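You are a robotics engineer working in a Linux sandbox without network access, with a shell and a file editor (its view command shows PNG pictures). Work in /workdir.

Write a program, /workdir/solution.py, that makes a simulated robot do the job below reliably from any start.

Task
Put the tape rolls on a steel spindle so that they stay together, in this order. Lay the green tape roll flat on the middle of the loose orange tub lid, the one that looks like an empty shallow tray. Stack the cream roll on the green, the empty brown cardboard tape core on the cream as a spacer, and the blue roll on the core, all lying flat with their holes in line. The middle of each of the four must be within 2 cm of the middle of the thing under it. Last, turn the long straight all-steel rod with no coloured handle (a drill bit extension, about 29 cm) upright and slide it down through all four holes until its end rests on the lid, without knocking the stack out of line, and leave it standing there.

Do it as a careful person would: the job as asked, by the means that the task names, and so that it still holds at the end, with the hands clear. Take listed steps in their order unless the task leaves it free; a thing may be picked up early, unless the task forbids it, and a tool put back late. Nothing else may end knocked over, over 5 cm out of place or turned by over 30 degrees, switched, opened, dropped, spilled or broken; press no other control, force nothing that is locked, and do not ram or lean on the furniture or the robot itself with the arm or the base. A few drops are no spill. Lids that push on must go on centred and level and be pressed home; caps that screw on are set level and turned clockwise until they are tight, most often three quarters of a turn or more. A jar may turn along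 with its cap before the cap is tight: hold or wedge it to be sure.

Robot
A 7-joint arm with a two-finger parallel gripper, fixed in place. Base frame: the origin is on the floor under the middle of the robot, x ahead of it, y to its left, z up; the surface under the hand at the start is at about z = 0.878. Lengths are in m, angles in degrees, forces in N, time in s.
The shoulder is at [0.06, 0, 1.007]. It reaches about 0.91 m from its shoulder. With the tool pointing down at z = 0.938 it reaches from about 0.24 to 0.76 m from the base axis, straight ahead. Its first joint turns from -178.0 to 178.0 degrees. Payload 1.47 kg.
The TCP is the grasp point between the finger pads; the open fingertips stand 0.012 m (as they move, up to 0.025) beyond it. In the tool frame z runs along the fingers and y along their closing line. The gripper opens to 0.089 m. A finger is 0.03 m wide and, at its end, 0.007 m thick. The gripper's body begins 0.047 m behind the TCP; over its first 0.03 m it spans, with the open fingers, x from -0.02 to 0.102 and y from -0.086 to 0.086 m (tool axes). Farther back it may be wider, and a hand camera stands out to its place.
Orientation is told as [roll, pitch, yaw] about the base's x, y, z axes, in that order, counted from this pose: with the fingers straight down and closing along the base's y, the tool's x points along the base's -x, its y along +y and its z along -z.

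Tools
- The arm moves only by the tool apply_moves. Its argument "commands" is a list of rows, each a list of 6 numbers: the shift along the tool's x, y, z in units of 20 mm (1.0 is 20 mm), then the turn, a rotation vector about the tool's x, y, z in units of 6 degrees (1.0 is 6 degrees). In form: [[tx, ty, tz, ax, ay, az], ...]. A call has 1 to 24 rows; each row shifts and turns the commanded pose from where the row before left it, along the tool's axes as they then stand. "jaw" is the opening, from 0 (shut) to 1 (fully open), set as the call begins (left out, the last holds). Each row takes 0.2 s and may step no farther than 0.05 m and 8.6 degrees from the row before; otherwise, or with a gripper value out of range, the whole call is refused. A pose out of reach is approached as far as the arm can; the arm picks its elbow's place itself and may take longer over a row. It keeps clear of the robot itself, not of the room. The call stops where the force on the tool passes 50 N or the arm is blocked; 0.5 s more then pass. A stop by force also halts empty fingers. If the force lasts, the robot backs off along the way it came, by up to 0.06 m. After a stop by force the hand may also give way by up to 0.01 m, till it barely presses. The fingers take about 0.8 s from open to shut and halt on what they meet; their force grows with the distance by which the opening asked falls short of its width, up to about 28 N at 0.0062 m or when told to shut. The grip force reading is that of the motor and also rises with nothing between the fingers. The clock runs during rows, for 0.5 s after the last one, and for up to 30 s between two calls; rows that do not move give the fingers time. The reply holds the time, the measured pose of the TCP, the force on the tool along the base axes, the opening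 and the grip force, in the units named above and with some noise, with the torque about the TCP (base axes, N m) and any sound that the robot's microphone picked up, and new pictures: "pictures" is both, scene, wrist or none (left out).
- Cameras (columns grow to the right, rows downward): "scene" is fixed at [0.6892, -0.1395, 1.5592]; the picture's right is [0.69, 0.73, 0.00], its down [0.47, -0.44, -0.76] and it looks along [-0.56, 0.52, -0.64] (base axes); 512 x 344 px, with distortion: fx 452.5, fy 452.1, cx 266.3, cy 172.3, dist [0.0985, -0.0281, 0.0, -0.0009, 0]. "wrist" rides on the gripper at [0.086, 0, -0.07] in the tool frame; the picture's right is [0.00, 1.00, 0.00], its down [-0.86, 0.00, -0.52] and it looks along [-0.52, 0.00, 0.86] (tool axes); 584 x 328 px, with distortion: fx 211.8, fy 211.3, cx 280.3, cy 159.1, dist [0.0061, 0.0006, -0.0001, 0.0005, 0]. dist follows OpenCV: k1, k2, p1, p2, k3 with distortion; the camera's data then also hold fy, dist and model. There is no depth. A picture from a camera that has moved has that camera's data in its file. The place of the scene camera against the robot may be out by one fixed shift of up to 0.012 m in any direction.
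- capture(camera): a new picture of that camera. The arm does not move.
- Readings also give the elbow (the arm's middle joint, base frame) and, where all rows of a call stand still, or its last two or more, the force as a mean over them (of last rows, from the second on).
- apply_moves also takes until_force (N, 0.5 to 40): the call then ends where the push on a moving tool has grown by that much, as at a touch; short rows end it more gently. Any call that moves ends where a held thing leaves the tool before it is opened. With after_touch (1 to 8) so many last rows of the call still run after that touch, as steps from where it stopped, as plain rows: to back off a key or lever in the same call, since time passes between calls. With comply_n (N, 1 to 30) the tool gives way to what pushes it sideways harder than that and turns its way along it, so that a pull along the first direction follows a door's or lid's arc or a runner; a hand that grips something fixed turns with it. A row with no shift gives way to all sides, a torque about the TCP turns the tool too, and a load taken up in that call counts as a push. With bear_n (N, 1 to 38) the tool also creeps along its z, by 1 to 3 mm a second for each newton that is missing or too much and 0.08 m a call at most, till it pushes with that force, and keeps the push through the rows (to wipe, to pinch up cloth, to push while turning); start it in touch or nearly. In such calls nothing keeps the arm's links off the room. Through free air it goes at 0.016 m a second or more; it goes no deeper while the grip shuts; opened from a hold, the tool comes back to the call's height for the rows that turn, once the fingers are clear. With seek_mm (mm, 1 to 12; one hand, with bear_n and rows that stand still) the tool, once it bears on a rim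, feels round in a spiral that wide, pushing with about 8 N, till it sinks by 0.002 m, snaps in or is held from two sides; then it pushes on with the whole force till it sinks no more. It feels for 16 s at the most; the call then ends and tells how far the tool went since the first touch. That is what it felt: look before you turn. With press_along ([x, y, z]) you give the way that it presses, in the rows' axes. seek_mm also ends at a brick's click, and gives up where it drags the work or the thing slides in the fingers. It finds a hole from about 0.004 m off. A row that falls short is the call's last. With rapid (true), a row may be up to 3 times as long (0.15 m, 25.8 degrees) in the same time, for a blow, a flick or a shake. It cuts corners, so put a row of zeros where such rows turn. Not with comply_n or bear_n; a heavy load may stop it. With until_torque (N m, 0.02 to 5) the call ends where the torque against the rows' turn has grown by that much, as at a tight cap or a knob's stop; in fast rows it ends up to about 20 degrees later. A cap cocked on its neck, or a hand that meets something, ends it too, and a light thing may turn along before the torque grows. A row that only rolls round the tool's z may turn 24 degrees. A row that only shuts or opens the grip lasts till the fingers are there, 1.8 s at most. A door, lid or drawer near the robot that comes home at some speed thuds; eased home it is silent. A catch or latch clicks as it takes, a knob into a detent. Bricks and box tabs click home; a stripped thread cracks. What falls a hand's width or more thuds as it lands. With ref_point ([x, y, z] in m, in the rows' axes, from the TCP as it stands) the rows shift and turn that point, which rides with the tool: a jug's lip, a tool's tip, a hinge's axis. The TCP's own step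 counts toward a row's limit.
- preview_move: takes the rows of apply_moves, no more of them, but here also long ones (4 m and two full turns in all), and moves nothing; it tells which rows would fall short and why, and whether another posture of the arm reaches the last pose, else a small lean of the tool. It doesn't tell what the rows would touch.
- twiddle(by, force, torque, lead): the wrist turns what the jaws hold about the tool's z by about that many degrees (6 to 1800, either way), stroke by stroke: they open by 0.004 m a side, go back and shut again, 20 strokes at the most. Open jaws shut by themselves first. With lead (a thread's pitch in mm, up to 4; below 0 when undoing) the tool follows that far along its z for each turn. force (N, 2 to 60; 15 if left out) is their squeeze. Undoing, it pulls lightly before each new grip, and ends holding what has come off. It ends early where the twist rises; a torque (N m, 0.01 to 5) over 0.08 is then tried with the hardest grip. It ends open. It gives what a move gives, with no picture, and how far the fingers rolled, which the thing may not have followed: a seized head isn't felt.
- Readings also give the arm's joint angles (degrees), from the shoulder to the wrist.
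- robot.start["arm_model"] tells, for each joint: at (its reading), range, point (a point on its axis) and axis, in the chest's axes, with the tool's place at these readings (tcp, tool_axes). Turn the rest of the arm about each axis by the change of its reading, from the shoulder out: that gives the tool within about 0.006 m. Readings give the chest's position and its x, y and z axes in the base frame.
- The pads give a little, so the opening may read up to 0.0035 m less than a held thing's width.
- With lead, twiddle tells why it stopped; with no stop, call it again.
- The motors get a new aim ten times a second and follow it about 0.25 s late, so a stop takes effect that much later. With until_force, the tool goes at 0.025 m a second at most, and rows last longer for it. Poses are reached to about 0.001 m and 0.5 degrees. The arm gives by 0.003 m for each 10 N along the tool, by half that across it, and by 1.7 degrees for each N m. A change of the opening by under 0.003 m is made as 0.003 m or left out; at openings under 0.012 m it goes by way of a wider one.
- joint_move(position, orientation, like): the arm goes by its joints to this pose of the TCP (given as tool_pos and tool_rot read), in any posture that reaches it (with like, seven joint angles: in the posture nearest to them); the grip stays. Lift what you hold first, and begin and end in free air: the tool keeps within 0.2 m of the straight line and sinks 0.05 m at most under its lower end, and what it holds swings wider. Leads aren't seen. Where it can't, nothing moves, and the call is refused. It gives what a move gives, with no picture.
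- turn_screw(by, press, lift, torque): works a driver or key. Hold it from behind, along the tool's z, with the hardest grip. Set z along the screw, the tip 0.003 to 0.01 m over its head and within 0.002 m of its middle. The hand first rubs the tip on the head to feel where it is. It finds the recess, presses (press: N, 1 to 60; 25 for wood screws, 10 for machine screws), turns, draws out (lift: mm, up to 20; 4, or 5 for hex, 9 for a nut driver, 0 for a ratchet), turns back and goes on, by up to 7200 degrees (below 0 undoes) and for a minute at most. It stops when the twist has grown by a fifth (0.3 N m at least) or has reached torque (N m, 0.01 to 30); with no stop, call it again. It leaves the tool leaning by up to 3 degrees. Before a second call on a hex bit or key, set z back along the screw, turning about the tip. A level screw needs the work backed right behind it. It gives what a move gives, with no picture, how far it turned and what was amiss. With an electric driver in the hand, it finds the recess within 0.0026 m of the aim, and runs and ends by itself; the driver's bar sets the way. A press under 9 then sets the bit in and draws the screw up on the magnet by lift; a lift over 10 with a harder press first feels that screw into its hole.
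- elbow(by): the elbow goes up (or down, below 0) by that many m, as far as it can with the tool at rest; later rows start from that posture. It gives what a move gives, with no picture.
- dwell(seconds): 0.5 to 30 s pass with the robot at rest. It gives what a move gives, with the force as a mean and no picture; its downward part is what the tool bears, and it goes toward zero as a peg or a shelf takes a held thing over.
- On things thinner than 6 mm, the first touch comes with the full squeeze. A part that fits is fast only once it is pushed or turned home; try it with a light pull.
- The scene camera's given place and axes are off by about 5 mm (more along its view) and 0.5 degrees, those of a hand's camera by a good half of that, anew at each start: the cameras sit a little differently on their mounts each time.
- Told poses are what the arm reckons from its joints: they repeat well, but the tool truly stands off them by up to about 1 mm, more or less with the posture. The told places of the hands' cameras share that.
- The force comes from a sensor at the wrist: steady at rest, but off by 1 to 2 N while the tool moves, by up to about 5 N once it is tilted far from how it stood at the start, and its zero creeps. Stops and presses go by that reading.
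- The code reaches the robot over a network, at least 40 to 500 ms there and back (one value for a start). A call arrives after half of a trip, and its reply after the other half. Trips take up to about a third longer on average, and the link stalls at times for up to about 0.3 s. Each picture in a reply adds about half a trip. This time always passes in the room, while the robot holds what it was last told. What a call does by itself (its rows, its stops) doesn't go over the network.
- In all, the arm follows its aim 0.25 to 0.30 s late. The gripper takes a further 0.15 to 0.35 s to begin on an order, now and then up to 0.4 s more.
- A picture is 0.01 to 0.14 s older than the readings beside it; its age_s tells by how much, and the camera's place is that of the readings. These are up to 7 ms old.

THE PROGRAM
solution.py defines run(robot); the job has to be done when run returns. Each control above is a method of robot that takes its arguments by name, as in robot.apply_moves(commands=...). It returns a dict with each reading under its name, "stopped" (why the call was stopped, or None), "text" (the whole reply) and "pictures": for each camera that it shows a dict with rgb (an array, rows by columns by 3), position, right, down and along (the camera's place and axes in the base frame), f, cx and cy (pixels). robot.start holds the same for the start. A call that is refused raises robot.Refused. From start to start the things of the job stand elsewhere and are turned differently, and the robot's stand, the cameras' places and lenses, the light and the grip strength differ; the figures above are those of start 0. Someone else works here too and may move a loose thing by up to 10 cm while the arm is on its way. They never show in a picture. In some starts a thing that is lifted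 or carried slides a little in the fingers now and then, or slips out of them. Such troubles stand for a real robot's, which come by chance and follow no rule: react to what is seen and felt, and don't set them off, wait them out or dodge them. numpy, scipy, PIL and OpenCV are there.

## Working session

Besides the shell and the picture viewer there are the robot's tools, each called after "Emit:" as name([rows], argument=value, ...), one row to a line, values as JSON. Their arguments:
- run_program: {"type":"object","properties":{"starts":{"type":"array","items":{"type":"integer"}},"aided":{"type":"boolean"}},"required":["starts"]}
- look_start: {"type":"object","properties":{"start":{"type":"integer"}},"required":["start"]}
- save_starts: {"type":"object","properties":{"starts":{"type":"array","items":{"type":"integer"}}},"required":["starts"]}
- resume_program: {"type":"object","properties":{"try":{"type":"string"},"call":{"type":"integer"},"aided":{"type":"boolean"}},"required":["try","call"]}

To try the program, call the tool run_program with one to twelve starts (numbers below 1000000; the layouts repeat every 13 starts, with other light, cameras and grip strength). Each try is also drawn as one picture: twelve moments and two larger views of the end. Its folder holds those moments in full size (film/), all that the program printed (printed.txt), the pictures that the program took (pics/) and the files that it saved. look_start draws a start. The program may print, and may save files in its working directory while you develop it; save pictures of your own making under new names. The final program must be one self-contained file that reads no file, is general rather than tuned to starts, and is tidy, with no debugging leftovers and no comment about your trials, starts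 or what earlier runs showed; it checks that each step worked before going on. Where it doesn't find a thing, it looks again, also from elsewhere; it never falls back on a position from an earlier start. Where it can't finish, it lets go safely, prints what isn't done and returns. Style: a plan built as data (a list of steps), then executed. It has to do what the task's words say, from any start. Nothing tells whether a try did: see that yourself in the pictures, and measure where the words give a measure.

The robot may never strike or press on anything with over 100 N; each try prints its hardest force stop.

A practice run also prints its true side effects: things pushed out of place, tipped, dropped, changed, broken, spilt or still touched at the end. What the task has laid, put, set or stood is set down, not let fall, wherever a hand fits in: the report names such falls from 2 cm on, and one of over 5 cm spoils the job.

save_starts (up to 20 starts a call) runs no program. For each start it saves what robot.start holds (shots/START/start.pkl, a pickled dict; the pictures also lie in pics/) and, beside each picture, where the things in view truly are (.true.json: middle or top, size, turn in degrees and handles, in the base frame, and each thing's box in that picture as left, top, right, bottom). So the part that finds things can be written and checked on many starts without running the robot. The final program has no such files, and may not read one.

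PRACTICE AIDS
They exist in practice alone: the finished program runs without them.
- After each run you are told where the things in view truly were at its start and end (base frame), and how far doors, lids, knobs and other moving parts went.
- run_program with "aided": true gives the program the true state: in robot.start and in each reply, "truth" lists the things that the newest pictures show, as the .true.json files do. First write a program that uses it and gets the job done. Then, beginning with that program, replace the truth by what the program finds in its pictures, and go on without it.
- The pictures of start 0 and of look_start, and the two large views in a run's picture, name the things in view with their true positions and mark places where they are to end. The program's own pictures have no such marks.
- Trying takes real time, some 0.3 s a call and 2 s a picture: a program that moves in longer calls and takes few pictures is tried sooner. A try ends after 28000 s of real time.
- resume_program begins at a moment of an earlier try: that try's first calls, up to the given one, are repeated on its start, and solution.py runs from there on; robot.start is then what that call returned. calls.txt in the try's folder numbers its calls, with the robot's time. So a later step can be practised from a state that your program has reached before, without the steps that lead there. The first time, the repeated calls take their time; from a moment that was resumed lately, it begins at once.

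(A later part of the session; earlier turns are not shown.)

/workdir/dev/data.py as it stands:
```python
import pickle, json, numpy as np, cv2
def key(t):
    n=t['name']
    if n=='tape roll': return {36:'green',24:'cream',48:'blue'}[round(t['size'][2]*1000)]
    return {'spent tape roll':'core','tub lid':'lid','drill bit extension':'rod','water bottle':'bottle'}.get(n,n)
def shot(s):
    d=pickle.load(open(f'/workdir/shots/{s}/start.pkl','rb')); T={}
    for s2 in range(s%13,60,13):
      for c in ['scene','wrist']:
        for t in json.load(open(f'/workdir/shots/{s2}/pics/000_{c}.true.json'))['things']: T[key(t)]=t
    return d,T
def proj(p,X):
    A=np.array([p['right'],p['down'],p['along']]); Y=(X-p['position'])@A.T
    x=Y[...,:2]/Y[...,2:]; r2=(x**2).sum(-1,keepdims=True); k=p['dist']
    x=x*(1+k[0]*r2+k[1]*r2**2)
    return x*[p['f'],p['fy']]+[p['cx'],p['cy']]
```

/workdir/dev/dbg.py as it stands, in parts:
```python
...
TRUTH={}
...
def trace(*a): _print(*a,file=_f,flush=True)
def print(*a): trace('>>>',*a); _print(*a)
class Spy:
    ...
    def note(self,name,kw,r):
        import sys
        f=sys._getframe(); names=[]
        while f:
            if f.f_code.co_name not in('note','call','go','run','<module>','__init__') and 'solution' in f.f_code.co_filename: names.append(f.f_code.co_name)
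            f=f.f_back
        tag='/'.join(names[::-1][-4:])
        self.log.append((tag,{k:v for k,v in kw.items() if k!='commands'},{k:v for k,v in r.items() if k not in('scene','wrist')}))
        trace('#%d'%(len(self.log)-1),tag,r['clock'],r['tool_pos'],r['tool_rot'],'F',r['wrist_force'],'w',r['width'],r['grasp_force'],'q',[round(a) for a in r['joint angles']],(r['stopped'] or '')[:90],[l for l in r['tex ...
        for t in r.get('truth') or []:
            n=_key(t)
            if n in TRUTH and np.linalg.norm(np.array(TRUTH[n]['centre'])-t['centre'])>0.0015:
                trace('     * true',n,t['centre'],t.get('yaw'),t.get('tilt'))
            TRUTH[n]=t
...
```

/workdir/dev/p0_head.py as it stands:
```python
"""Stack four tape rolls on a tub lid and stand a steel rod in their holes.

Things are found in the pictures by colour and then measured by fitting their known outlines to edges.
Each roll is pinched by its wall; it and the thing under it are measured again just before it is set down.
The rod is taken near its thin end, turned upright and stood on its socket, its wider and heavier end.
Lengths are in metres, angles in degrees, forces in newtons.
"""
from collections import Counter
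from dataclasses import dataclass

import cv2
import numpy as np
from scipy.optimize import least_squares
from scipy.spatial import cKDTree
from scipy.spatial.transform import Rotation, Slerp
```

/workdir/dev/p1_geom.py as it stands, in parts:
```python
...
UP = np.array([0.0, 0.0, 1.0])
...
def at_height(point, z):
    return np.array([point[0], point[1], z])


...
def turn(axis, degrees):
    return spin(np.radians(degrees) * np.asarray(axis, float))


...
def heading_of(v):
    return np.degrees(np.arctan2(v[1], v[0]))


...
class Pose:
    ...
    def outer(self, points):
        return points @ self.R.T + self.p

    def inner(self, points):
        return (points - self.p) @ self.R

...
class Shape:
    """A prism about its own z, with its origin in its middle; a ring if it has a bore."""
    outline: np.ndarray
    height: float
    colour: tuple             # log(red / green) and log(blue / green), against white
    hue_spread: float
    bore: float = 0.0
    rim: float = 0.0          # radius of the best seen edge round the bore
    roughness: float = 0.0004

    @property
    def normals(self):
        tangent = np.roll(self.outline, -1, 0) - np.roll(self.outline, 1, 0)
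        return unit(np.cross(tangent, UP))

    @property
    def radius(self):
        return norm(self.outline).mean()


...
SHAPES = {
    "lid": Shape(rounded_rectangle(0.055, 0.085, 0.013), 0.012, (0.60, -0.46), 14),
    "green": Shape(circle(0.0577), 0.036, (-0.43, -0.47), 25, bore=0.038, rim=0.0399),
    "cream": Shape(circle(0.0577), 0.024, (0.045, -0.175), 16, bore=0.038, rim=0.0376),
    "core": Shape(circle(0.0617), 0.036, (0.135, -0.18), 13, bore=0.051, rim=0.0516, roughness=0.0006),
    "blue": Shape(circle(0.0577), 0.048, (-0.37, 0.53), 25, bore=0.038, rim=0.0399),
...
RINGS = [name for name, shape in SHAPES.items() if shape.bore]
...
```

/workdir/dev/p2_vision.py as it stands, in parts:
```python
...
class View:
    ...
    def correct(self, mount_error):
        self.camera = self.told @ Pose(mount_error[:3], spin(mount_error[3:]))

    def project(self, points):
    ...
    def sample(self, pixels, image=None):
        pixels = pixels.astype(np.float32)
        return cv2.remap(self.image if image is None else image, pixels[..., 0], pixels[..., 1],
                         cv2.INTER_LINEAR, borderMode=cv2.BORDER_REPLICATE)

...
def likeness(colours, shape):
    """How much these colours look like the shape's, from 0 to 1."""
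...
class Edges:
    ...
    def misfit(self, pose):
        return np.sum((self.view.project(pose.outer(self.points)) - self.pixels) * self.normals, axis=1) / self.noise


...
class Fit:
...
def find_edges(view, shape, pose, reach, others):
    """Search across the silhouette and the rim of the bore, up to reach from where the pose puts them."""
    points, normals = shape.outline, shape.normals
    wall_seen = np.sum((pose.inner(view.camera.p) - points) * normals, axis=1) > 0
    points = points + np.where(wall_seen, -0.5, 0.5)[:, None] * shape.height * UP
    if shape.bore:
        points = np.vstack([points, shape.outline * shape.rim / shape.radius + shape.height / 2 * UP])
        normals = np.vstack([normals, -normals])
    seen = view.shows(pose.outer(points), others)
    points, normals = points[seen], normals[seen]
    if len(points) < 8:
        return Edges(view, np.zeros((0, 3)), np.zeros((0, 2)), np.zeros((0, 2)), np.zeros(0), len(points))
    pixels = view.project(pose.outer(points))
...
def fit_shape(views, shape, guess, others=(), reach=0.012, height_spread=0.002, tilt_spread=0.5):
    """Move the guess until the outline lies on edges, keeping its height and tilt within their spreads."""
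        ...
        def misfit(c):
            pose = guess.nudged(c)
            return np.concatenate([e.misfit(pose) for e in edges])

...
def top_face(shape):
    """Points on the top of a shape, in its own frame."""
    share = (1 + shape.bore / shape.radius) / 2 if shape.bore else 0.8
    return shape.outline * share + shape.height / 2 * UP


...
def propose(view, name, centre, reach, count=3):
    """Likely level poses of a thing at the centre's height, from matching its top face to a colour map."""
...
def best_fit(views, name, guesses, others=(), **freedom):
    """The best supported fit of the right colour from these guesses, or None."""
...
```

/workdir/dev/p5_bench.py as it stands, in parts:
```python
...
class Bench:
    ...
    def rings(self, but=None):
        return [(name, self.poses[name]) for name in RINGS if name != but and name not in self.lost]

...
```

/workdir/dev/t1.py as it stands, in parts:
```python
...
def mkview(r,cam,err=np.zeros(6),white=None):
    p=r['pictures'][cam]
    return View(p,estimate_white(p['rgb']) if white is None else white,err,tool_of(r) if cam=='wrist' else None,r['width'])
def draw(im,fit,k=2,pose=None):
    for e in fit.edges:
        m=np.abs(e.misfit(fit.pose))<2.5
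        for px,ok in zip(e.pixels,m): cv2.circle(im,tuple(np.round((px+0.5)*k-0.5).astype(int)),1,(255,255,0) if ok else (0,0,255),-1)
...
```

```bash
    tips = fingertip(arm.opening)
    touched = arm.move(Pose(at_height(pose.p, bench.table - 0.016 + tips), pose.R), speed=0.008, touch=TOUCH)
    return arm.tool.p[2] - tips if touched else None


def blocked(bench):
    """Note that a finger came down on something, so that the next try takes another way."""
    arm = bench.arm
    tips = arm.tool.outer(box_points(finger_boxes(arm.opening)[[0, 4]]))
    bench.clutter = np.vstack([bench.clutter, tips])
    return Trouble("a finger came down on something")


def take(bench, name, grasp):
    """With the open fingers over a thing, go down to the grasp, close them on it and lift it a little."""
    arm = bench.arm
    if bench.unsure_way is not None and (grasp.p[2] - fingertip(0) < bench.table + 0.012):
        if arm.move(grasp.shifted(0.012 * UP), speed=0.025, touch=TOUCH):
            raise blocked(bench)
        height = feel_for_table(bench, grasp)
        if height is None or height > bench.table + 0.012:
            raise blocked(bench)
        grasp = grasp.shifted((height - bench.table) * UP)
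        bench.felt_table(height)
        arm.move(grasp)
    elif arm.move(grasp, speed=0.02, touch=TOUCH) and norm(arm.tool.p - grasp.p) > 0.003:
        raise blocked(bench)
    arm.grip(0.0)
    bench.held, bench.in_hand = name, grasp.inverse() @ bench.poses[name]
    if not holding(bench):
        bench.held = None
        raise Trouble(f"the fingers did not close on the {name} one")
    arm.move(arm.tool.shifted(0.015 * UP), speed=0.05)


def look_at_load(bench):
    if not holding(bench):
        raise Trouble(f"the {bench.held} one has left the fingers")
    view = bench.look()
    if bench.held in RINGS:
        bench.measure_held_ring(view)
    return view


def lower(bench, goal, slack):
    """Lower the held thing until it bears on something, which must be within slack of the goal's height."""
    arm = bench.arm
    touched = arm.tool.p[2] > goal.p[2] + slack + 0.01 and arm.move(
        goal.shifted((slack + 0.002) * UP), speed=0.025, touch=TOUCH)
    touched = touched or arm.move(goal.shifted(-slack * UP), speed=0.008, touch=TOUCH)
    if not touched or arm.tool.p[2] > goal.p[2] + slack:
        arm.move(arm.tool.shifted(0.02 * UP), speed=0.05)
        raise Trouble(f"the {bench.held} one did not come to rest at the right height")


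def release(bench, distance):
    """Open the fingers and draw them back off the thing."""
    arm, name = bench.arm, bench.held
    bench.poses[name], bench.held = arm.tool @ bench.in_hand, None
    arm.grip(loose_opening(name))
    arm.move(backed(arm.tool, distance), speed=0.08)


# ---------------------------------------------------------------- the rings

def wall_grasps(name):
    """Ways to pinch a ring's wall from above, as tool poses in the ring's frame."""
    shape, width = SHAPES[name], grip_width(name)
    z = shape.height / 2 - min(shape.height - 0.005, 0.032) + fingertip(width)
    return [Pose((shape.radius - width / 2) * heading(side) + z * UP, facing(side + quarter))
            for side in range(0, 360, 15) for quarter in (90, -90)]


def pick_ring(bench, name):
    arm, opening = bench.arm, loose_opening(name)
    relief, ring = bench.relief(bench.table - 0.1, but=name), bench.poses[name]
    options = [(awkwardness(bench, pose) - space, pose) for pose in (ring @ grasp for grasp in wall_grasps(name))
               if (space := room(relief, pose, opening))]
    grasp = easiest(bench, options, lambda pose: [pose, backed(pose, 0.08)])
    if grasp is None:
        raise Trouble(f"there is no room to take the {name} ring")
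    on_ring = ring.inverse() @ grasp
    travel(bench, backed(grasp, 0.08), opening)
    remeasure(bench, name, bench.look())
    arm.move(backed(bench.poses[name] @ on_ring, 0.04), speed=0.08)
    remeasure(bench, name, bench.look())
    grasp = bench.poses[name] @ on_ring
    arm.move(backed(grasp, 0.04))
    take(bench, name, grasp)
    look_at_load(bench)


def ring_placing(bench, seat, camera_side):
    """The tool pose that holds the ring level with the middle of its underside at the seat."""
    R = facing(camera_side)
    axis = R @ bench.in_hand.R[:, 2]
    if angle_between(axis, UP) > 2.0:
        R = swing(axis, UP) @ R
    return Pose(seat + SHAPES[bench.held].height / 2 * UP - R @ bench.in_hand.p, R)


def choose_placing(bench, seat):
    """The camera's side for setting the held ring down, and a pose beside the seat from which the camera sees it."""
    relief, points = bench.relief(bench.table - 0.1), moving_points(bench, bench.arm.opening)

    def beside(pose):
        return lifted(pose.shifted(0.125 * unit(level(pose.R @ bench.in_hand.p)) + 0.025 * UP), points, relief)

    options = []
    for side in range(0, 360, 15):
        pose = ring_placing(bench, seat, side)
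        if space := room(relief, pose, loose_opening(bench.held)):
            aside = beside(pose)
            options.append((awkwardness(bench, pose) - space + 0.2 * (aside.p[2] - pose.p[2])
                            + 0.02 * norm(aside.p - bench.arm.tool.p), side))
    side = easiest(bench, options, lambda side: [(pose := ring_placing(bench, seat, side)), beside(pose)])
    if side is None:
        raise Trouble(f"there is no room to set the {bench.held} ring down")
    return side, beside(ring_placing(bench, seat, side))


def set_ring_down(bench, seat, side):
    """From just above the seat: set the ring down, let go, and see where it lies."""
    name, goal = bench.held, ring_placing(bench, seat, side)
    bench.arm.move(goal.shifted(0.012 * UP), speed=0.05)
    lower(bench, goal, 0.007)
    release(bench, 0.08)
    remeasure(bench, name, bench.look())


def place_ring(bench, base):
    side, beside = choose_placing(bench, bench.top(base))
    travel(bench, beside)
    remeasure(bench, base, look_at_load(bench))
    travel(bench, ring_placing(bench, bench.top(base), side).shifted(0.02 * UP))
    if bench.still_there(base, look_at_load(bench)) is False:
        raise Trouble(f"the {base} one is not where it was")
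    set_ring_down(bench, bench.top(base), side)


def put_ring_aside(bench):
    """Set the held ring down on the freest of the places near where the rings first lay."""
    relief, points = bench.relief(bench.table - 0.1), body_points(bench.held)
    seats = [at_height(bench.homes[name].p, bench.table) for name in RINGS]
    seat = max(seats, key=lambda seat: relief.clearance(seat + points + SHAPES[bench.held].height / 2 * UP, 0.03)
               - 0.01 * norm(seat - bench.homes[bench.held].p))
    side, _ = choose_placing(bench, seat)
    travel(bench, ring_placing(bench, seat, side).shifted(0.02 * UP))
    look_at_load(bench)
    set_ring_down(bench, seat, side)


def stack_ring(bench, name, base):
    """Lay a ring on the middle of its base, first putting aside any other ring that lies on either."""
    for thing in (name, base):
        if thing in bench.lost:
            search(bench, thing)
    while in_the_way := bench.lying_on(name) or [ring for ring in bench.lying_on(base) if ring != name]:
        if bench.held:
            put_aside(bench)
        pick_ring(bench, in_the_way[0])
        put_aside(bench)
    if bench.held != name:
        if bench.held:
            put_aside(bench)
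        pick_ring(bench, name)
    place_ring(bench, base)


def rests_on(bench, name, base):
    """Whether a ring lies flat on the middle of its base, well within what the job allows."""
    if not surveyed(bench) or {name, base} & {bench.held, *bench.lost}:
        return False
    pose, covered = bench.poses[name], bool(bench.lying_on(name))
    gap = pose.p - SHAPES[name].height / 2 * UP - bench.top(base)
    return norm(level(gap)) < (0.015 if covered else 0.009) and abs(gap[2]) < 0.009 and pose.tilt < (8 if covered else 4)


# ---------------------------------------------------------------- the rod

ROD_SURE = 0.8


def rod_height(bench):
    return bench.table + 0.0065


def find_rod(bench):
    """Pick out bars of the rod's length from high up, then look closely at each until one has the rod's socket."""
    model = bench.arm.model
    for pose in bench.overviews():
        view = go_and_look(bench, pose)
        bench.notice_changes(view)
        for guess in propose_rod([view], at_height(bench.middle, rod_height(bench)), 0.4, bench.rings(), count=2):
            across = wrap(heading_of(guess.R[:, 1]) - model.bearing(guess.p) + 90) % 180 - 90
            for twist in [twist for twist in (across, across - 180 * np.sign(across)) if abs(twist) < 160]:
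                close = go_and_look(bench, bench.viewpoint(guess.p, model.bearing(guess.p) + twist, 20, 0.27))
                rod, score = fit_rod(close, guess, bench.rings())
                if score > ROD_SURE:
                    bench.poses["rod"] = rod
                    bench.homes.setdefault("rod", rod)
                    bench.lost.discard("rod")
                    bench.forget_clutter("rod", rod)
                    return
    raise Trouble("the rod is not found")


def rod_grasp(bench, rod, along, camera_way=-1):
    """The tool pose that pinches the lying rod that far from its middle, with the camera to the thin end or not."""
    point = at_height(rod.p + along * rod.R[:, 0], bench.table + 0.0012 + fingertip(grip_width("rod")))
    return Pose(point, facing(heading_of(camera_way * rod.R[:, 0])))


def choose_rod_grasp(bench, rod, places):
    """The roomiest of the (along, camera_way) places on the rod that the arm reaches, or None."""
    relief = bench.relief(bench.table - 0.1, but="rod")
    options = [(awkwardness(bench, pose) - space + 0.001 * rank, place) for rank, place in enumerate(places)
               if (space := room(relief, pose := rod_grasp(bench, rod, *place), loose_opening("rod")))]
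    return easiest(bench, options, lambda place: [(pose := rod_grasp(bench, rod, *place)), backed(pose, 0.1)])


def pick_rod(bench, place):
    arm, before = bench.arm, bench.poses["rod"]
    travel(bench, backed(rod_grasp(bench, before, *place), 0.1), loose_opening("rod"))
    view = bench.look()
    bench.notice_changes(view)
    rod, score = fit_rod(view, before, bench.rings())
    if score < 0.6 or abs((rod.p - before.p) @ rod.R[:, 0]) > 0.02 or rod.R[:, 0] @ before.R[:, 0] < 0.99:
        bench.lost.add("rod")
        raise Trouble("the rod is not where it was")
    bench.poses["rod"] = rod = rod.shifted((before.p - rod.p) @ rod.R[:, 0] * rod.R[:, 0])
    grasp = rod_grasp(bench, rod, *place)
    arm.move(backed(grasp, 0.09))
    if arm.move(backed(grasp, 0.012), speed=0.025, touch=TOUCH):
        raise blocked(bench)
    height = feel_for_table(bench, grasp)
    if height is None or height > bench.table + 0.005:
        raise blocked(bench)
    bench.poses["rod"] = rod.shifted((height - bench.table) * UP)
    grasp = grasp.shifted((height - bench.table) * UP)
    arm.move(grasp)
    take(bench, "rod", grasp)
    look_at_load(bench)


FOR_STANDING = [(-0.055, -1), (-0.065, -1), (-0.045, -1), (-0.075, -1), (-0.085, -1)]
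FOR_SHIFTING = [(along, way) for along in (0, 0.025, -0.025, 0.05, -0.05, 0.08, -0.08) for way in (-1, 1)]


def put_rod_aside(bench):
    """Lay the held rod down near where it first lay, where there is room to take it by its thin end."""
    home, relief, points = bench.homes["rod"], bench.relief(bench.table - 0.1), body_points("rod")
    options = []
    for yaw in range(-45, 46, 15):
        for shift in [distance * heading(side) for distance in (0, 0.03, 0.06, 0.09) for side in range(0, 360, 45)]:
            rod = Pose(home.p + shift, turn(UP, yaw) @ home.R)
            free = relief.clearance(rod.outer(points), 0.018)
            space = free >= 0.009 and min(room(relief, pose, loose_opening("rod")) for pose in (
                rod_grasp(bench, rod, *FOR_STANDING[0]), rod @ bench.in_hand.inverse()))
            if space:
                options.append((0.1 * norm(shift) + 1e-4 * abs(yaw) - space - free, rod))
    rod = easiest(bench, options, lambda rod: [rod_grasp(bench, rod, *FOR_STANDING[0]), rod @ bench.in_hand.inverse()])
    if rod is None:
        raise Trouble("there is no room to lay the rod down")
    goal = rod @ bench.in_hand.inverse()
    travel(bench, goal.shifted(0.025 * UP))
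    lower(bench, goal, 0.012)
    release(bench, 0.08)


def put_aside(bench):
    (put_rod_aside if bench.held == "rod" else put_ring_aside)(bench)


def rod_standing(bench, foot, camera_side):
    """The tool pose that holds the rod upright with its socket's end at the foot."""
    R = facing(camera_side, 90)
    R = swing(R @ bench.in_hand.R[:, 0], -UP) @ R
    return Pose(foot + ROD_LENGTH / 2 * UP - R @ bench.in_hand.p, R)


def stand_rod(bench, top):
    """Take the rod, turn it upright beside the stack, and slide it down through the holes onto the lid."""
    arm, model = bench.arm, bench.arm.model
    while bench.held != "rod":
        if "rod" in bench.lost or "rod" not in bench.poses:
            find_rod(bench)
        if place := choose_rod_grasp(bench, bench.poses["rod"], FOR_STANDING):
            pick_rod(bench, place)
        elif place := choose_rod_grasp(bench, bench.poses["rod"], FOR_SHIFTING):
            pick_rod(bench, place)
            put_rod_aside(bench)
        else:
            raise Trouble("there is no room to take the rod")

    def foot():
        return at_height(bench.poses[top].p, bench.table + 0.003)

    def beside(pose):
        return lifted(backed(pose, 0.15).shifted(0.025 * UP), points, relief)

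    relief, points = bench.relief(bench.table - 0.1), moving_points(bench, arm.opening)
    rise = bench.top(top)[2] - foot()[2] + 0.02
    options = []
    for twist in [*range(-120, -59, 15), *range(60, 121, 15)]:
        pose = rod_standing(bench, foot(), side := model.bearing(foot()) + twist)
        space = min(relief.clearance(backed(pose, back).outer(BODY_POINTS), 0.06) for back in (0.03, 0.09, 0.15))
        options.append((3e-4 * abs(abs(twist) - 90) - space + 0.3 * (beside(pose).p[2] - pose.p[2]), side))
    side = easiest(bench, options, lambda side: [(pose := rod_standing(bench, foot(), side)), beside(pose),
                                                 pose.shifted(rise * UP)])
    if side is None:
        raise Trouble("there is no room to stand the rod")
    goal = rod_standing(bench, foot(), side)
    if arm.tool.R[2, 2] < -0.9:
        turned = Pose(arm.tool.p, facing(model.bearing(arm.tool.p) + model.twist(goal)))
        travel(bench, lifted(turned, points, bench.relief(bench.table)))
    travel(bench, beside(goal))
    view = look_at_load(bench)
    remeasure(bench, top, view)
    bench.measure_covered(view)
    goal = rod_standing(bench, foot(), side)
    travel(bench, goal.shifted(rise * UP))
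    look_at_load(bench)
    lower(bench, goal, 0.015)
    look_at_load(bench)
    release(bench, 0.14)
    bench.rod_set = True
    inspect_stack(bench)


def rod_stands(bench, top):
    return bench.rod_set


# ---------------------------------------------------------------- the plan

@dataclass
class Step:
    what: str
    do: callable
    done: callable
    things: tuple = ()


PLAN = [
    Step("survey the bench", survey, surveyed),
    Step("lay the green roll on the lid", stack_ring, rests_on, ("green", "lid")),
    Step("stack the cream roll on the green", stack_ring, rests_on, ("cream", "green")),
    Step("stack the core on the cream roll", stack_ring, rests_on, ("core", "cream")),
    Step("stack the blue roll on the core", stack_ring, rests_on, ("blue", "core")),
    Step("stand the rod in the holes", stand_rod, rod_stands, ("blue",)),
]
TRIES = 8


def recover(bench):
    """After trouble: get the empty hand clear, and if a thing has fallen, see where everything lies now."""
    arm = bench.arm
    if not surveyed(bench) or (bench.held and holding(bench)):
        return
    fallen, bench.held = bench.held, None
    if fallen:
        bench.lost.add(fallen)
        arm.call("dwell", seconds=2.0)
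    elif arm.opening < 0.03:
        arm.grip(arm.opening + 0.02)
    if fallen in RINGS:
        search(bench, fallen)
    if fallen and bench.lying_on("lid"):
        inspect_stack(bench)


def give_up(bench):
    """Put down whatever is held and leave the hand clear."""
    try:
        if bench.held and holding(bench):
            put_aside(bench)
    except Trouble:
        if bench.held:
            bench.arm.move(bench.arm.tool.shifted(-0.4 * UP), speed=0.02, touch=TOUCH)
            release(bench, 0.08)


def run(robot):
    bench = Bench(Arm(robot))
    tries, troubled = Counter(), False
    while step := next((step for step in PLAN if not step.done(bench, *step.things)), None):
        tries[step.what] += 1
        if tries[step.what] > TRIES or bench.rod_set:
            break
        try:
            if troubled:
                troubled = False
                recover(bench)
            else:
                step.do(bench, *step.things)
        except Trouble as trouble:
            print(f"{step.what}: {trouble}")
            troubled = True
    undone = [step.what for step in PLAN if not step.done(bench, *step.things)]
    if undone:
        give_up(bench)
    print("Not done: " + "; ".join(undone) if undone else "Done.")
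E
python - <<'E'
s=open('/workdir/dev/p1_geom.py').read()
s=s.replace('''def hand_points(opening):
    return box_points([*finger_boxes(opening), *HAND_BOXES])
''','''BODY_POINTS = box_points(HAND_BOXES)


def hand_points(opening):
    return np.vstack([box_points(finger_boxes(opening)), BODY_POINTS])
''')
open('/workdir/dev/p1_geom.py','w').write(s)
E
cat > build.sh <<'E'
#!/bin/bash
cd /workdir/dev
cat p0_head.py p1_geom.py p2_vision.py p2b_rod.py p3_scene.py p4_arm.py p5_bench.py p6_moves.py p7_task.py "$@" > ../solution.py
python -c "import ast;ast.parse(open('../solution.py').read())" && wc -l ../solution.py
E
chmod +x build.sh; python --version; ./build.sh dbg.py; timeout 500 python t1.py
```

```text
Python 3.13.15
1589 ../solution.py
14 wrist core miss vis 0.76 [(array([-505.7,   63. ,   -0.8]), 0.1, 14), (array([-424.1,  -21.5,   -1. ]), 0.14, 20)]
18 wrist lid miss vis 1.00 [(array([-7.6, -7.4,  0. ]), 0.57, 44), (array([ 7.9, 10. , -6.6]), 0.48, 41)]
23 scene lid WRONG [-27.7  -3.7   0.1] 0.7604166666666666 73 1.0
23 wrist lid miss vis 0.85 [(array([-0.5,  1.8, -4.2]), 0.53, 47), (array([ 9.5, 16.3, -0.1]), 0.37, 33)]
30 wrist lid WRONG [ 2.2  7.2 -6.9] 0.9878048780487805 81 1.0
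32 scene lid miss vis 1.00 [(array([15.5, -6. ,  0. ]), 0.48, 46), (array([  6.7, -15.2,  -0. ]), 0.31, 30)]
36 wrist lid WRONG [ 4.4 -9.1 -3.6] 0.84375 81 1.0
44 wrist lid WRONG [ 8.4 -4.9 -4.4] 1.0 96 1.0
51 wrist lid WRONG [ 9.8  6.2 -5.3] 0.6875 66 1.0
('scene', 'lid') 58 [ 0.2 -2.  -2.  77.  73.9] [ 8.3  8.1  1.4 11.6 11.1] [61.5 59. ]
('scene', 'green') 60 [  0.1  -1.6  -2.2  99.3 143. ] [8.6 7.5 2.1 1.6 2.3] [ 92.4 133. ]
('scene', 'cream') 60 [  0.4  -0.8  -0.5  94.8 136.5] [ 8.6  7.8  2.   8.1 11.7] [ 70.8 102. ]
('scene', 'core') 60 [  0.2  -1.   -2.2  95.9 138.2] [8.4 7.4 2.1 3.1 4.5] [ 84.7 122. ]
('scene', 'blue') 60 [  0.2  -0.8  -2.1  99.6 141. ] [8.4 7.5 2.5 1.2 7.3] [ 92.4 107. ]
('wrist', 'lid') 46 [-0.6 -0.2 -2.  91.4 72.5] [ 3.1  2.9  2.1 11.2 17.7] [66.3 36. ]
('wrist', 'green') 57 [ -0.2  -0.8  -1.2  99.4 128. ] [ 3.   2.7  2.1  1.5 26.6] [92.9 41. ]
('wrist', 'cream') 27 [ -0.7  -0.7  -1.   96.6 112.6] [ 2.5  2.6  1.8  5.4 36.4] [75. 44.]
('wrist', 'core') 58 [ -0.1  -0.3  -2.2  95.9 133.9] [ 2.9  2.8  2.3  3.8 13.1] [84.7 78. ]
('wrist', 'blue') 58 [  0.    0.   -1.9  99.7 129.9] [ 3.1  3.1  2.4  1.  23.9] [93.8 47. ]
64.38074564933777
```

```bash
cd /workdir/dev; cat > t8.py <<'E'
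from t1 import *
ims=[]
for s,cam in [(18,'wrist'),(23,'wrist'),(36,'wrist'),(51,'wrist'),(44,'wrist'),(32,'scene')]:
    d,T=shot(s); v=mkview(d,cam); g=Pose(np.array(T['lid']['centre']),turn(UP,T['lid']['yaw']))
    f=fit_shape([v],SHAPES['lid'],g,height_spread=0.004)
    k=3; im=cv2.resize(np.clip(v.image*230,0,255).astype(np.uint8)[...,::-1],None,fx=k,fy=k,interpolation=cv2.INTER_CUBIC); draw(im,f,k)
    c=(v.project(g.p)*k).astype(int); x=np.clip(c[0]-250,0,im.shape[1]-500); y=np.clip(c[1]-225,0,im.shape[0]-450); ims.append(im[y:y+450,x:x+500])
    px=v.project(g.outer(top_face(SHAPES['lid'])*0.6)); col=np.median(v.sample(px[None])[0],0)
    print(s,(f.pose.p-g.p)*1000,f.support,col*100,np.log(col[[0,2]]/col[1])*100,likeness(col,SHAPES['lid']))
cv2.imwrite('/workdir/v/a.png',np.vstack([np.hstack(ims[:3]),np.hstack(ims[3:])]))
E
python t8.py
```

```text
18 [-4.4 -1.  -7.5] 0.8607594936708861 [114.3  79.7  63.7] [ 36.  -22.4] 0.63777506
23 [-0.4  1.8 -4.3] 0.5280898876404494 [100.7  51.8  29.9] [ 66.5 -54.8] 0.98947406
36 [ 2.4 -4.   0.3] 0.6666666666666666 [99.1 51.4 32.4] [ 65.6 -46.3] 0.9868739
51 [ 1.9 -2.5 -4.6] 0.7395833333333334 [103.4  58.   37.3] [ 57.8 -44.2] 0.9999767
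44 [ 8.4 -4.9 -4.4] 1.0 [111.8  65.7  47.6] [ 53.1 -32.2] 0.90423936
32 [ 6.7 -2.  -7.2] 0.5833333333333334 [101.7  54.1  33.5] [ 63.2 -48. ] 0.9998261
```

View /workdir/v/a.png

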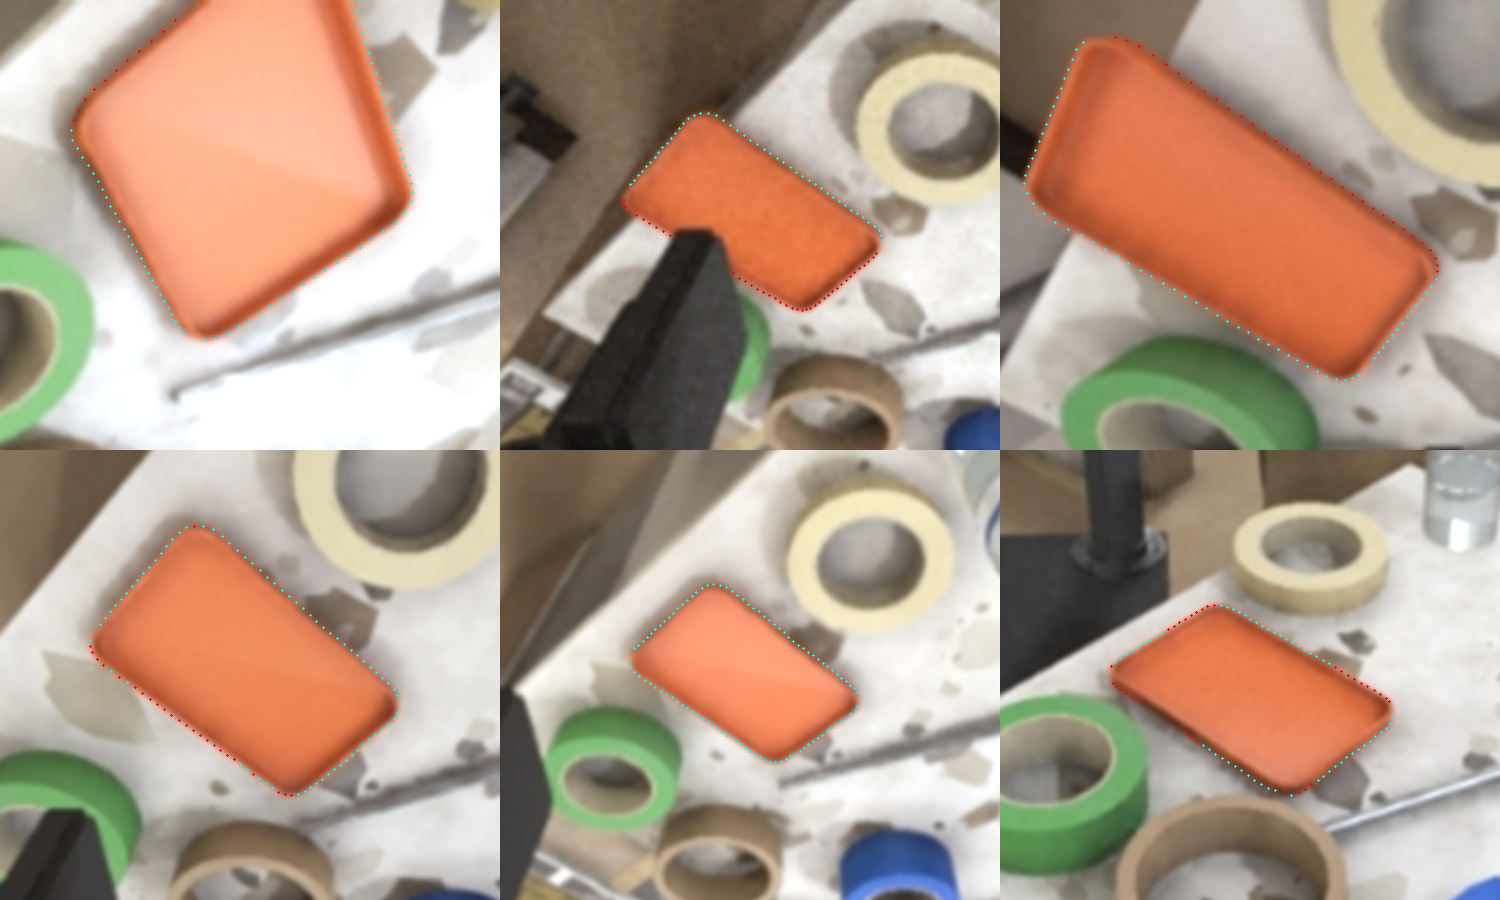

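```bash
cd /workdir/dev; cat > t9.py <<'E'
from t1 import *
# residuals of the lid outline vs. obliqueness, with the camera shift taken from the rings in the same picture
rows=[]
for s in range(60):
    d,T=shot(s)
    for cam in ['scene','wrist']:
        v=mkview(d,cam); E=[]
        for n in ['green','cream','blue']:
            g=Pose(np.array(T[n]['centre']),np.eye(3))
            f=best_fit([v],n,propose(v,n,g.p,0.04),height_spread=0.02)
            if f and f.count>80: E.append((g,f.edges[0]))
        if len(E)<3: continue
        def res(x):
            v.correct(x); return np.r_[np.concatenate([e.misfit(g) for g,e in E]),x/[.005,.005,.005,.008,.008,.008]]
        x=least_squares(res,np.zeros(6),loss='soft_l1',x_scale=0.003).x; v.correct(x)
        g=Pose(np.array(T['lid']['centre']),turn(UP,T['lid']['yaw'])); sh=SHAPES['lid']
        e=find_edges(v,sh,g,0.008,[(n,Pose(np.array(T[n]['centre']),np.eye(3))) for n in RINGS])
        eye=g.inner(v.camera.p)
        for p,px,nn in zip(e.points,e.pixels,e.normals):
            if abs(p[0])>0.054 and abs(p[1])<0.065: out=np.array([np.sign(p[0]),0,0]);k=0
            elif abs(p[1])>0.084 and abs(p[0])<0.036: out=np.array([0,np.sign(p[1]),0]);k=1
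            else: continue
            q=at_height(p,0.006); a=v.project(g.outer(q)); sc=(v.project(g.outer(q+0.001*out))-a)@nn
            rows.append((k,(eye-q)@out/(eye-q)[2],(px-a)@nn/sc))
rows=np.array(rows)
for k in (0,1):
    r=rows[rows[:,0]==k]
    for lo in np.arange(-1.4,1.4,0.2):
        m=(r[:,1]>lo)&(r[:,1]<lo+0.2)
        if m.sum()>15: print(k,'tan %.1f'%(lo+.1),m.sum(),np.percentile(r[m,2],[25,50,75]))
E
python t9.py
```

```text
0 tan -1.3 161 [-1.2 -0.7 -0.3]
0 tan -1.1 276 [-1.2 -0.8 -0.4]
0 tan -0.9 299 [-1.  -0.8 -0.5]
0 tan -0.7 437 [-0.9 -0.5 -0.3]
0 tan -0.5 276 [-0.9 -0.6 -0.3]
0 tan -0.3 115 [-0.7 -0.3 -0.1]
0 tan -0.1 138 [-0.4 -0.2  0. ]
0 tan 0.1 161 [-0.2  0.1  0.4]
0 tan 0.3 299 [1.3 1.6 1.9]
0 tan 0.5 368 [2.4 3.1 3.5]
0 tan 0.7 345 [3.3 4.5 5.1]
0 tan 0.9 188 [5.5 6.6 7.1]
0 tan 1.1 132 [8.4 8.8 9.5]
1 tan -1.3 26 [-1.3 -1.  -0.8]
1 tan -1.1 65 [-1.4 -1.2  1.1]
1 tan -0.9 156 [-1.2 -0.9  0.8]
1 tan -0.7 91 [-1.1 -0.7 -0.5]
1 tan -0.5 260 [-0.5 -0.2  0.3]
1 tan -0.3 273 [-0.4 -0.1  0.3]
1 tan -0.1 299 [-0.3 -0.   0.4]
1 tan 0.1 221 [0.  0.5 1.1]
1 tan 0.3 182 [1.8 2.3 2.7]
1 tan 0.5 91 [3.4 3.9 4.3]
1 tan 0.7 143 [4.8 5.4 5.7]
1 tan 0.9 65 [6.6 7.2 7.6]
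```

```bash
cd /workdir/dev; python - <<'E'
s=open('p1_geom.py').read()
s=s.replace("    roughness: float = 0.0004\n","    roughness: float = 0.0004\n    undercut: float = 0.0     # how far above the underside the wall curves in\n")
s=s.replace("0.012, (0.60, -0.46), 14),","0.012, (0.60, -0.46), 14, undercut=0.0045),")
open('p1_geom.py','w').write(s)
s=open('p2_vision.py').read()
s=s.replace("np.where(wall_seen, -0.5, 0.5)[:, None] * shape.height * UP","np.where(wall_seen, shape.undercut - shape.height / 2, shape.height / 2)[:, None] * UP")
open('p2_vision.py','w').write(s)
E
timeout 500 python t1.py; ./build.sh dbg.py
```

```text
14 wrist core miss vis 0.76 [(array([-505.7,   63. ,   -0.8]), 0.1, 14), (array([-424.1,  -21.5,   -1. ]), 0.14, 20)]
('scene', 'lid') 60 [ 0.5 -1.2 -1.3 92.5 88.8] [8.8 7.7 1.4 8.6 8.3] [65.6 63. ]
('scene', 'green') 60 [  0.1  -1.6  -2.2  99.3 143. ] [8.6 7.5 2.1 1.6 2.3] [ 92.4 133. ]
('scene', 'cream') 60 [  0.4  -0.8  -0.5  94.8 136.5] [ 8.6  7.8  2.   8.1 11.7] [ 70.8 102. ]
('scene', 'core') 60 [  0.2  -1.   -2.2  95.9 138.2] [8.4 7.4 2.1 3.1 4.5] [ 84.7 122. ]
('scene', 'blue') 60 [  0.2  -0.8  -2.1  99.6 141. ] [8.4 7.5 2.5 1.2 7.3] [ 92.4 107. ]
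('wrist', 'lid') 53 [-0.6 -0.7 -1.9 98.  79. ] [ 3.   2.6  2.2  4.9 17.5] [71.4 37. ]
('wrist', 'green') 57 [ -0.2  -0.8  -1.2  99.4 128. ] [ 3.   2.7  2.1  1.5 26.6] [92.9 41. ]
('wrist', 'cream') 27 [ -0.7  -0.7  -1.   96.6 112.6] [ 2.5  2.6  1.8  5.4 36.4] [75. 44.]
('wrist', 'core') 58 [ -0.1  -0.3  -2.2  95.9 133.9] [ 2.9  2.8  2.3  3.8 13.1] [84.7 78. ]
('wrist', 'blue') 58 [  0.    0.   -1.9  99.7 129.9] [ 3.1  3.1  2.4  1.  23.9] [93.8 47. ]
68.38808178901672
1590 ../solution.py
```

```bash
cd /workdir/dev; cat >> dbg.py <<'E'

def _err(name,pose):
    t=TRUTH.get(name)
    return '%s %s tilt %.1f'%(name,np.round(pose.p,4),pose.tilt)+(' err %s true tilt %s'%(np.round((pose.p-t['centre'])*1000,1),t.get('tilt')) if t else '')
def _wrap(owner,attr,after):
    f=getattr(owner,attr) if owner else globals()[attr]
    def g(*a,**k):
        r=f(*a,**k); after(r,*a,**k); return r
    if owner: setattr(owner,attr,g)
    else: globals()[attr]=g
_wrap(Bench,'measure',lambda r,b,n,*a,**k: trace('     measure',r,_err(n,b.poses[n])))
_wrap(Bench,'measure_held_ring',lambda r,b,v: trace('     held',_err(b.held,b.poses[b.held]),'in hand',np.round(b.in_hand.p*1000,1)))
def _st(r,b,n,v):
    f=fit_shape([v],SHAPES[n],b.poses[n],b.rings(but=n),reach=0.006,height_spread=0.004)
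    if r is not True or f.support<0.8 or f.count<45: trace('     still',n,r,round(f.support,2),f.count,np.round((f.pose.p-b.poses[n].p)*1000,1))
_wrap(Bench,'still_there',_st)
_wrap(Bench,'measure_covered',lambda r,b,v: [trace('     covered',_err(n,b.poses[n])) for n in SHAPES])
_wrap(Bench,'felt_table',lambda r,b,h: trace('     table',h,np.round(b.mount_error,4)))
_wrap(None,'fit_rod',lambda r,*a: trace('     rod %.2f'%r[1],_err('rod',r[0]),round(heading_of(r[0].R[:,0]),1)))
def _cal(r,*a): trace('     calibrate',np.round(r[0],4),r[1]); [trace('       ',_err(n,p)) for n,p in r[2].items()]
_wrap(None,'calibrate',_cal)
_wrap(None,'easiest',lambda r,b,o,s: trace('     options',len(o),np.round(sorted(x[0] for x in o)[:4],4)))
def _rel(r,b,*a,**k):
    if not hasattr(b,'saved'): b.saved=1; pickle.dump((b.clutter,{n:(p.p,p.R) for n,p in b.poses.items()},b.table,b.mount_error),open('bench.pkl','wb'))
_wrap(Bench,'relief',_rel)
E
sed -i "s/not in('note','call','go','run','<module>','__init__')/not in('note','call','go','g','run','<module>','__init__','move','photograph')/" dbg.py; ./build.sh dbg.py
```

```text
1615 ../solution.py
```

Emit:
run_program(starts=[0], aided=true)

```text
start 0: the program ran to its end; ended at 361 s after 204 calls; force stops 0; side effects: none; picture: runs/006_start0/film.png
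truly, at the start (base frame, m): tape roll middle [0.325, 0.17, 0.916], turned 45.0 degrees; tub lid middle [0.233, 0.29, 0.903], turned 135.0 degrees; tape roll middle [0.123, 0.369, 0.909], turned 53.0 degrees; spent tape roll middle [0.419, 0.277, 0.916], turned 45.0 degrees; tape roll middle [0.488, 0.431, 0.922], turned 45.0 degrees; drill bit extension middle [0.309, 0.448, 0.904], turned 22.0 degrees; water bottle cap middle [0.033, 0.459, 1.095], turned 65.0 degrees; water bottle middle [0.034, 0.458, 0.992], turned 65.0 degrees; small mixing paddle middle [0.119, 0.542, 0.909], turned -39.0 degrees; spare cabinet panel middle [0.398, 0.504, 0.888], turned 44.0 degrees; half sandpaper sheet middle [-0.025, 0.64, 0.975], its own corners [[-0.024, 0.533, 0.975], [0.078, 0.669, 0.975], [-0.025, 0.747, 0.976], [-0.128, 0.611, 0.975]], 100% lying open; patch compound tub middle [-0.018, 0.647, 0.926], turned 49.0 degrees; spray wand middle [0.347, 0.713, 0.915], turned 13.0 degrees; nail set middle [0.569, 0.336, 0.905], turned -17.0 degrees
truly, at the end (base frame, m): tape roll middle [0.238, 0.278, 0.927], turned 66.0 degrees; tub lid middle [0.236, 0.277, 0.903], turned 132.0 degrees; tape roll middle [0.239, 0.279, 0.957], turned 81.0 degrees; spent tape roll middle [0.239, 0.279, 0.987], turned 85.0 degrees; tape roll middle [0.24, 0.279, 1.029], turned 0.0 degrees; drill bit extension middle [0.242, 0.276, 1.046], turned -138.0 degrees; nail set middle [0.569, 0.336, 0.905], turned -17.0 degrees; hose swivel middle [0.612, 0.4, 0.913], turned 25.0 degrees; spare cabinet panel middle [0.398, 0.504, 0.888], turned 44.0 degrees; nut driver middle [0.587, 0.495, 0.908], turned 31.0 degrees
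truly, parts that move: spray bottle trigger turns from 0 (shut) to 24 (open) degrees: -0 at the start, -0 to -0 on the way, -0 at the end
Done.
```

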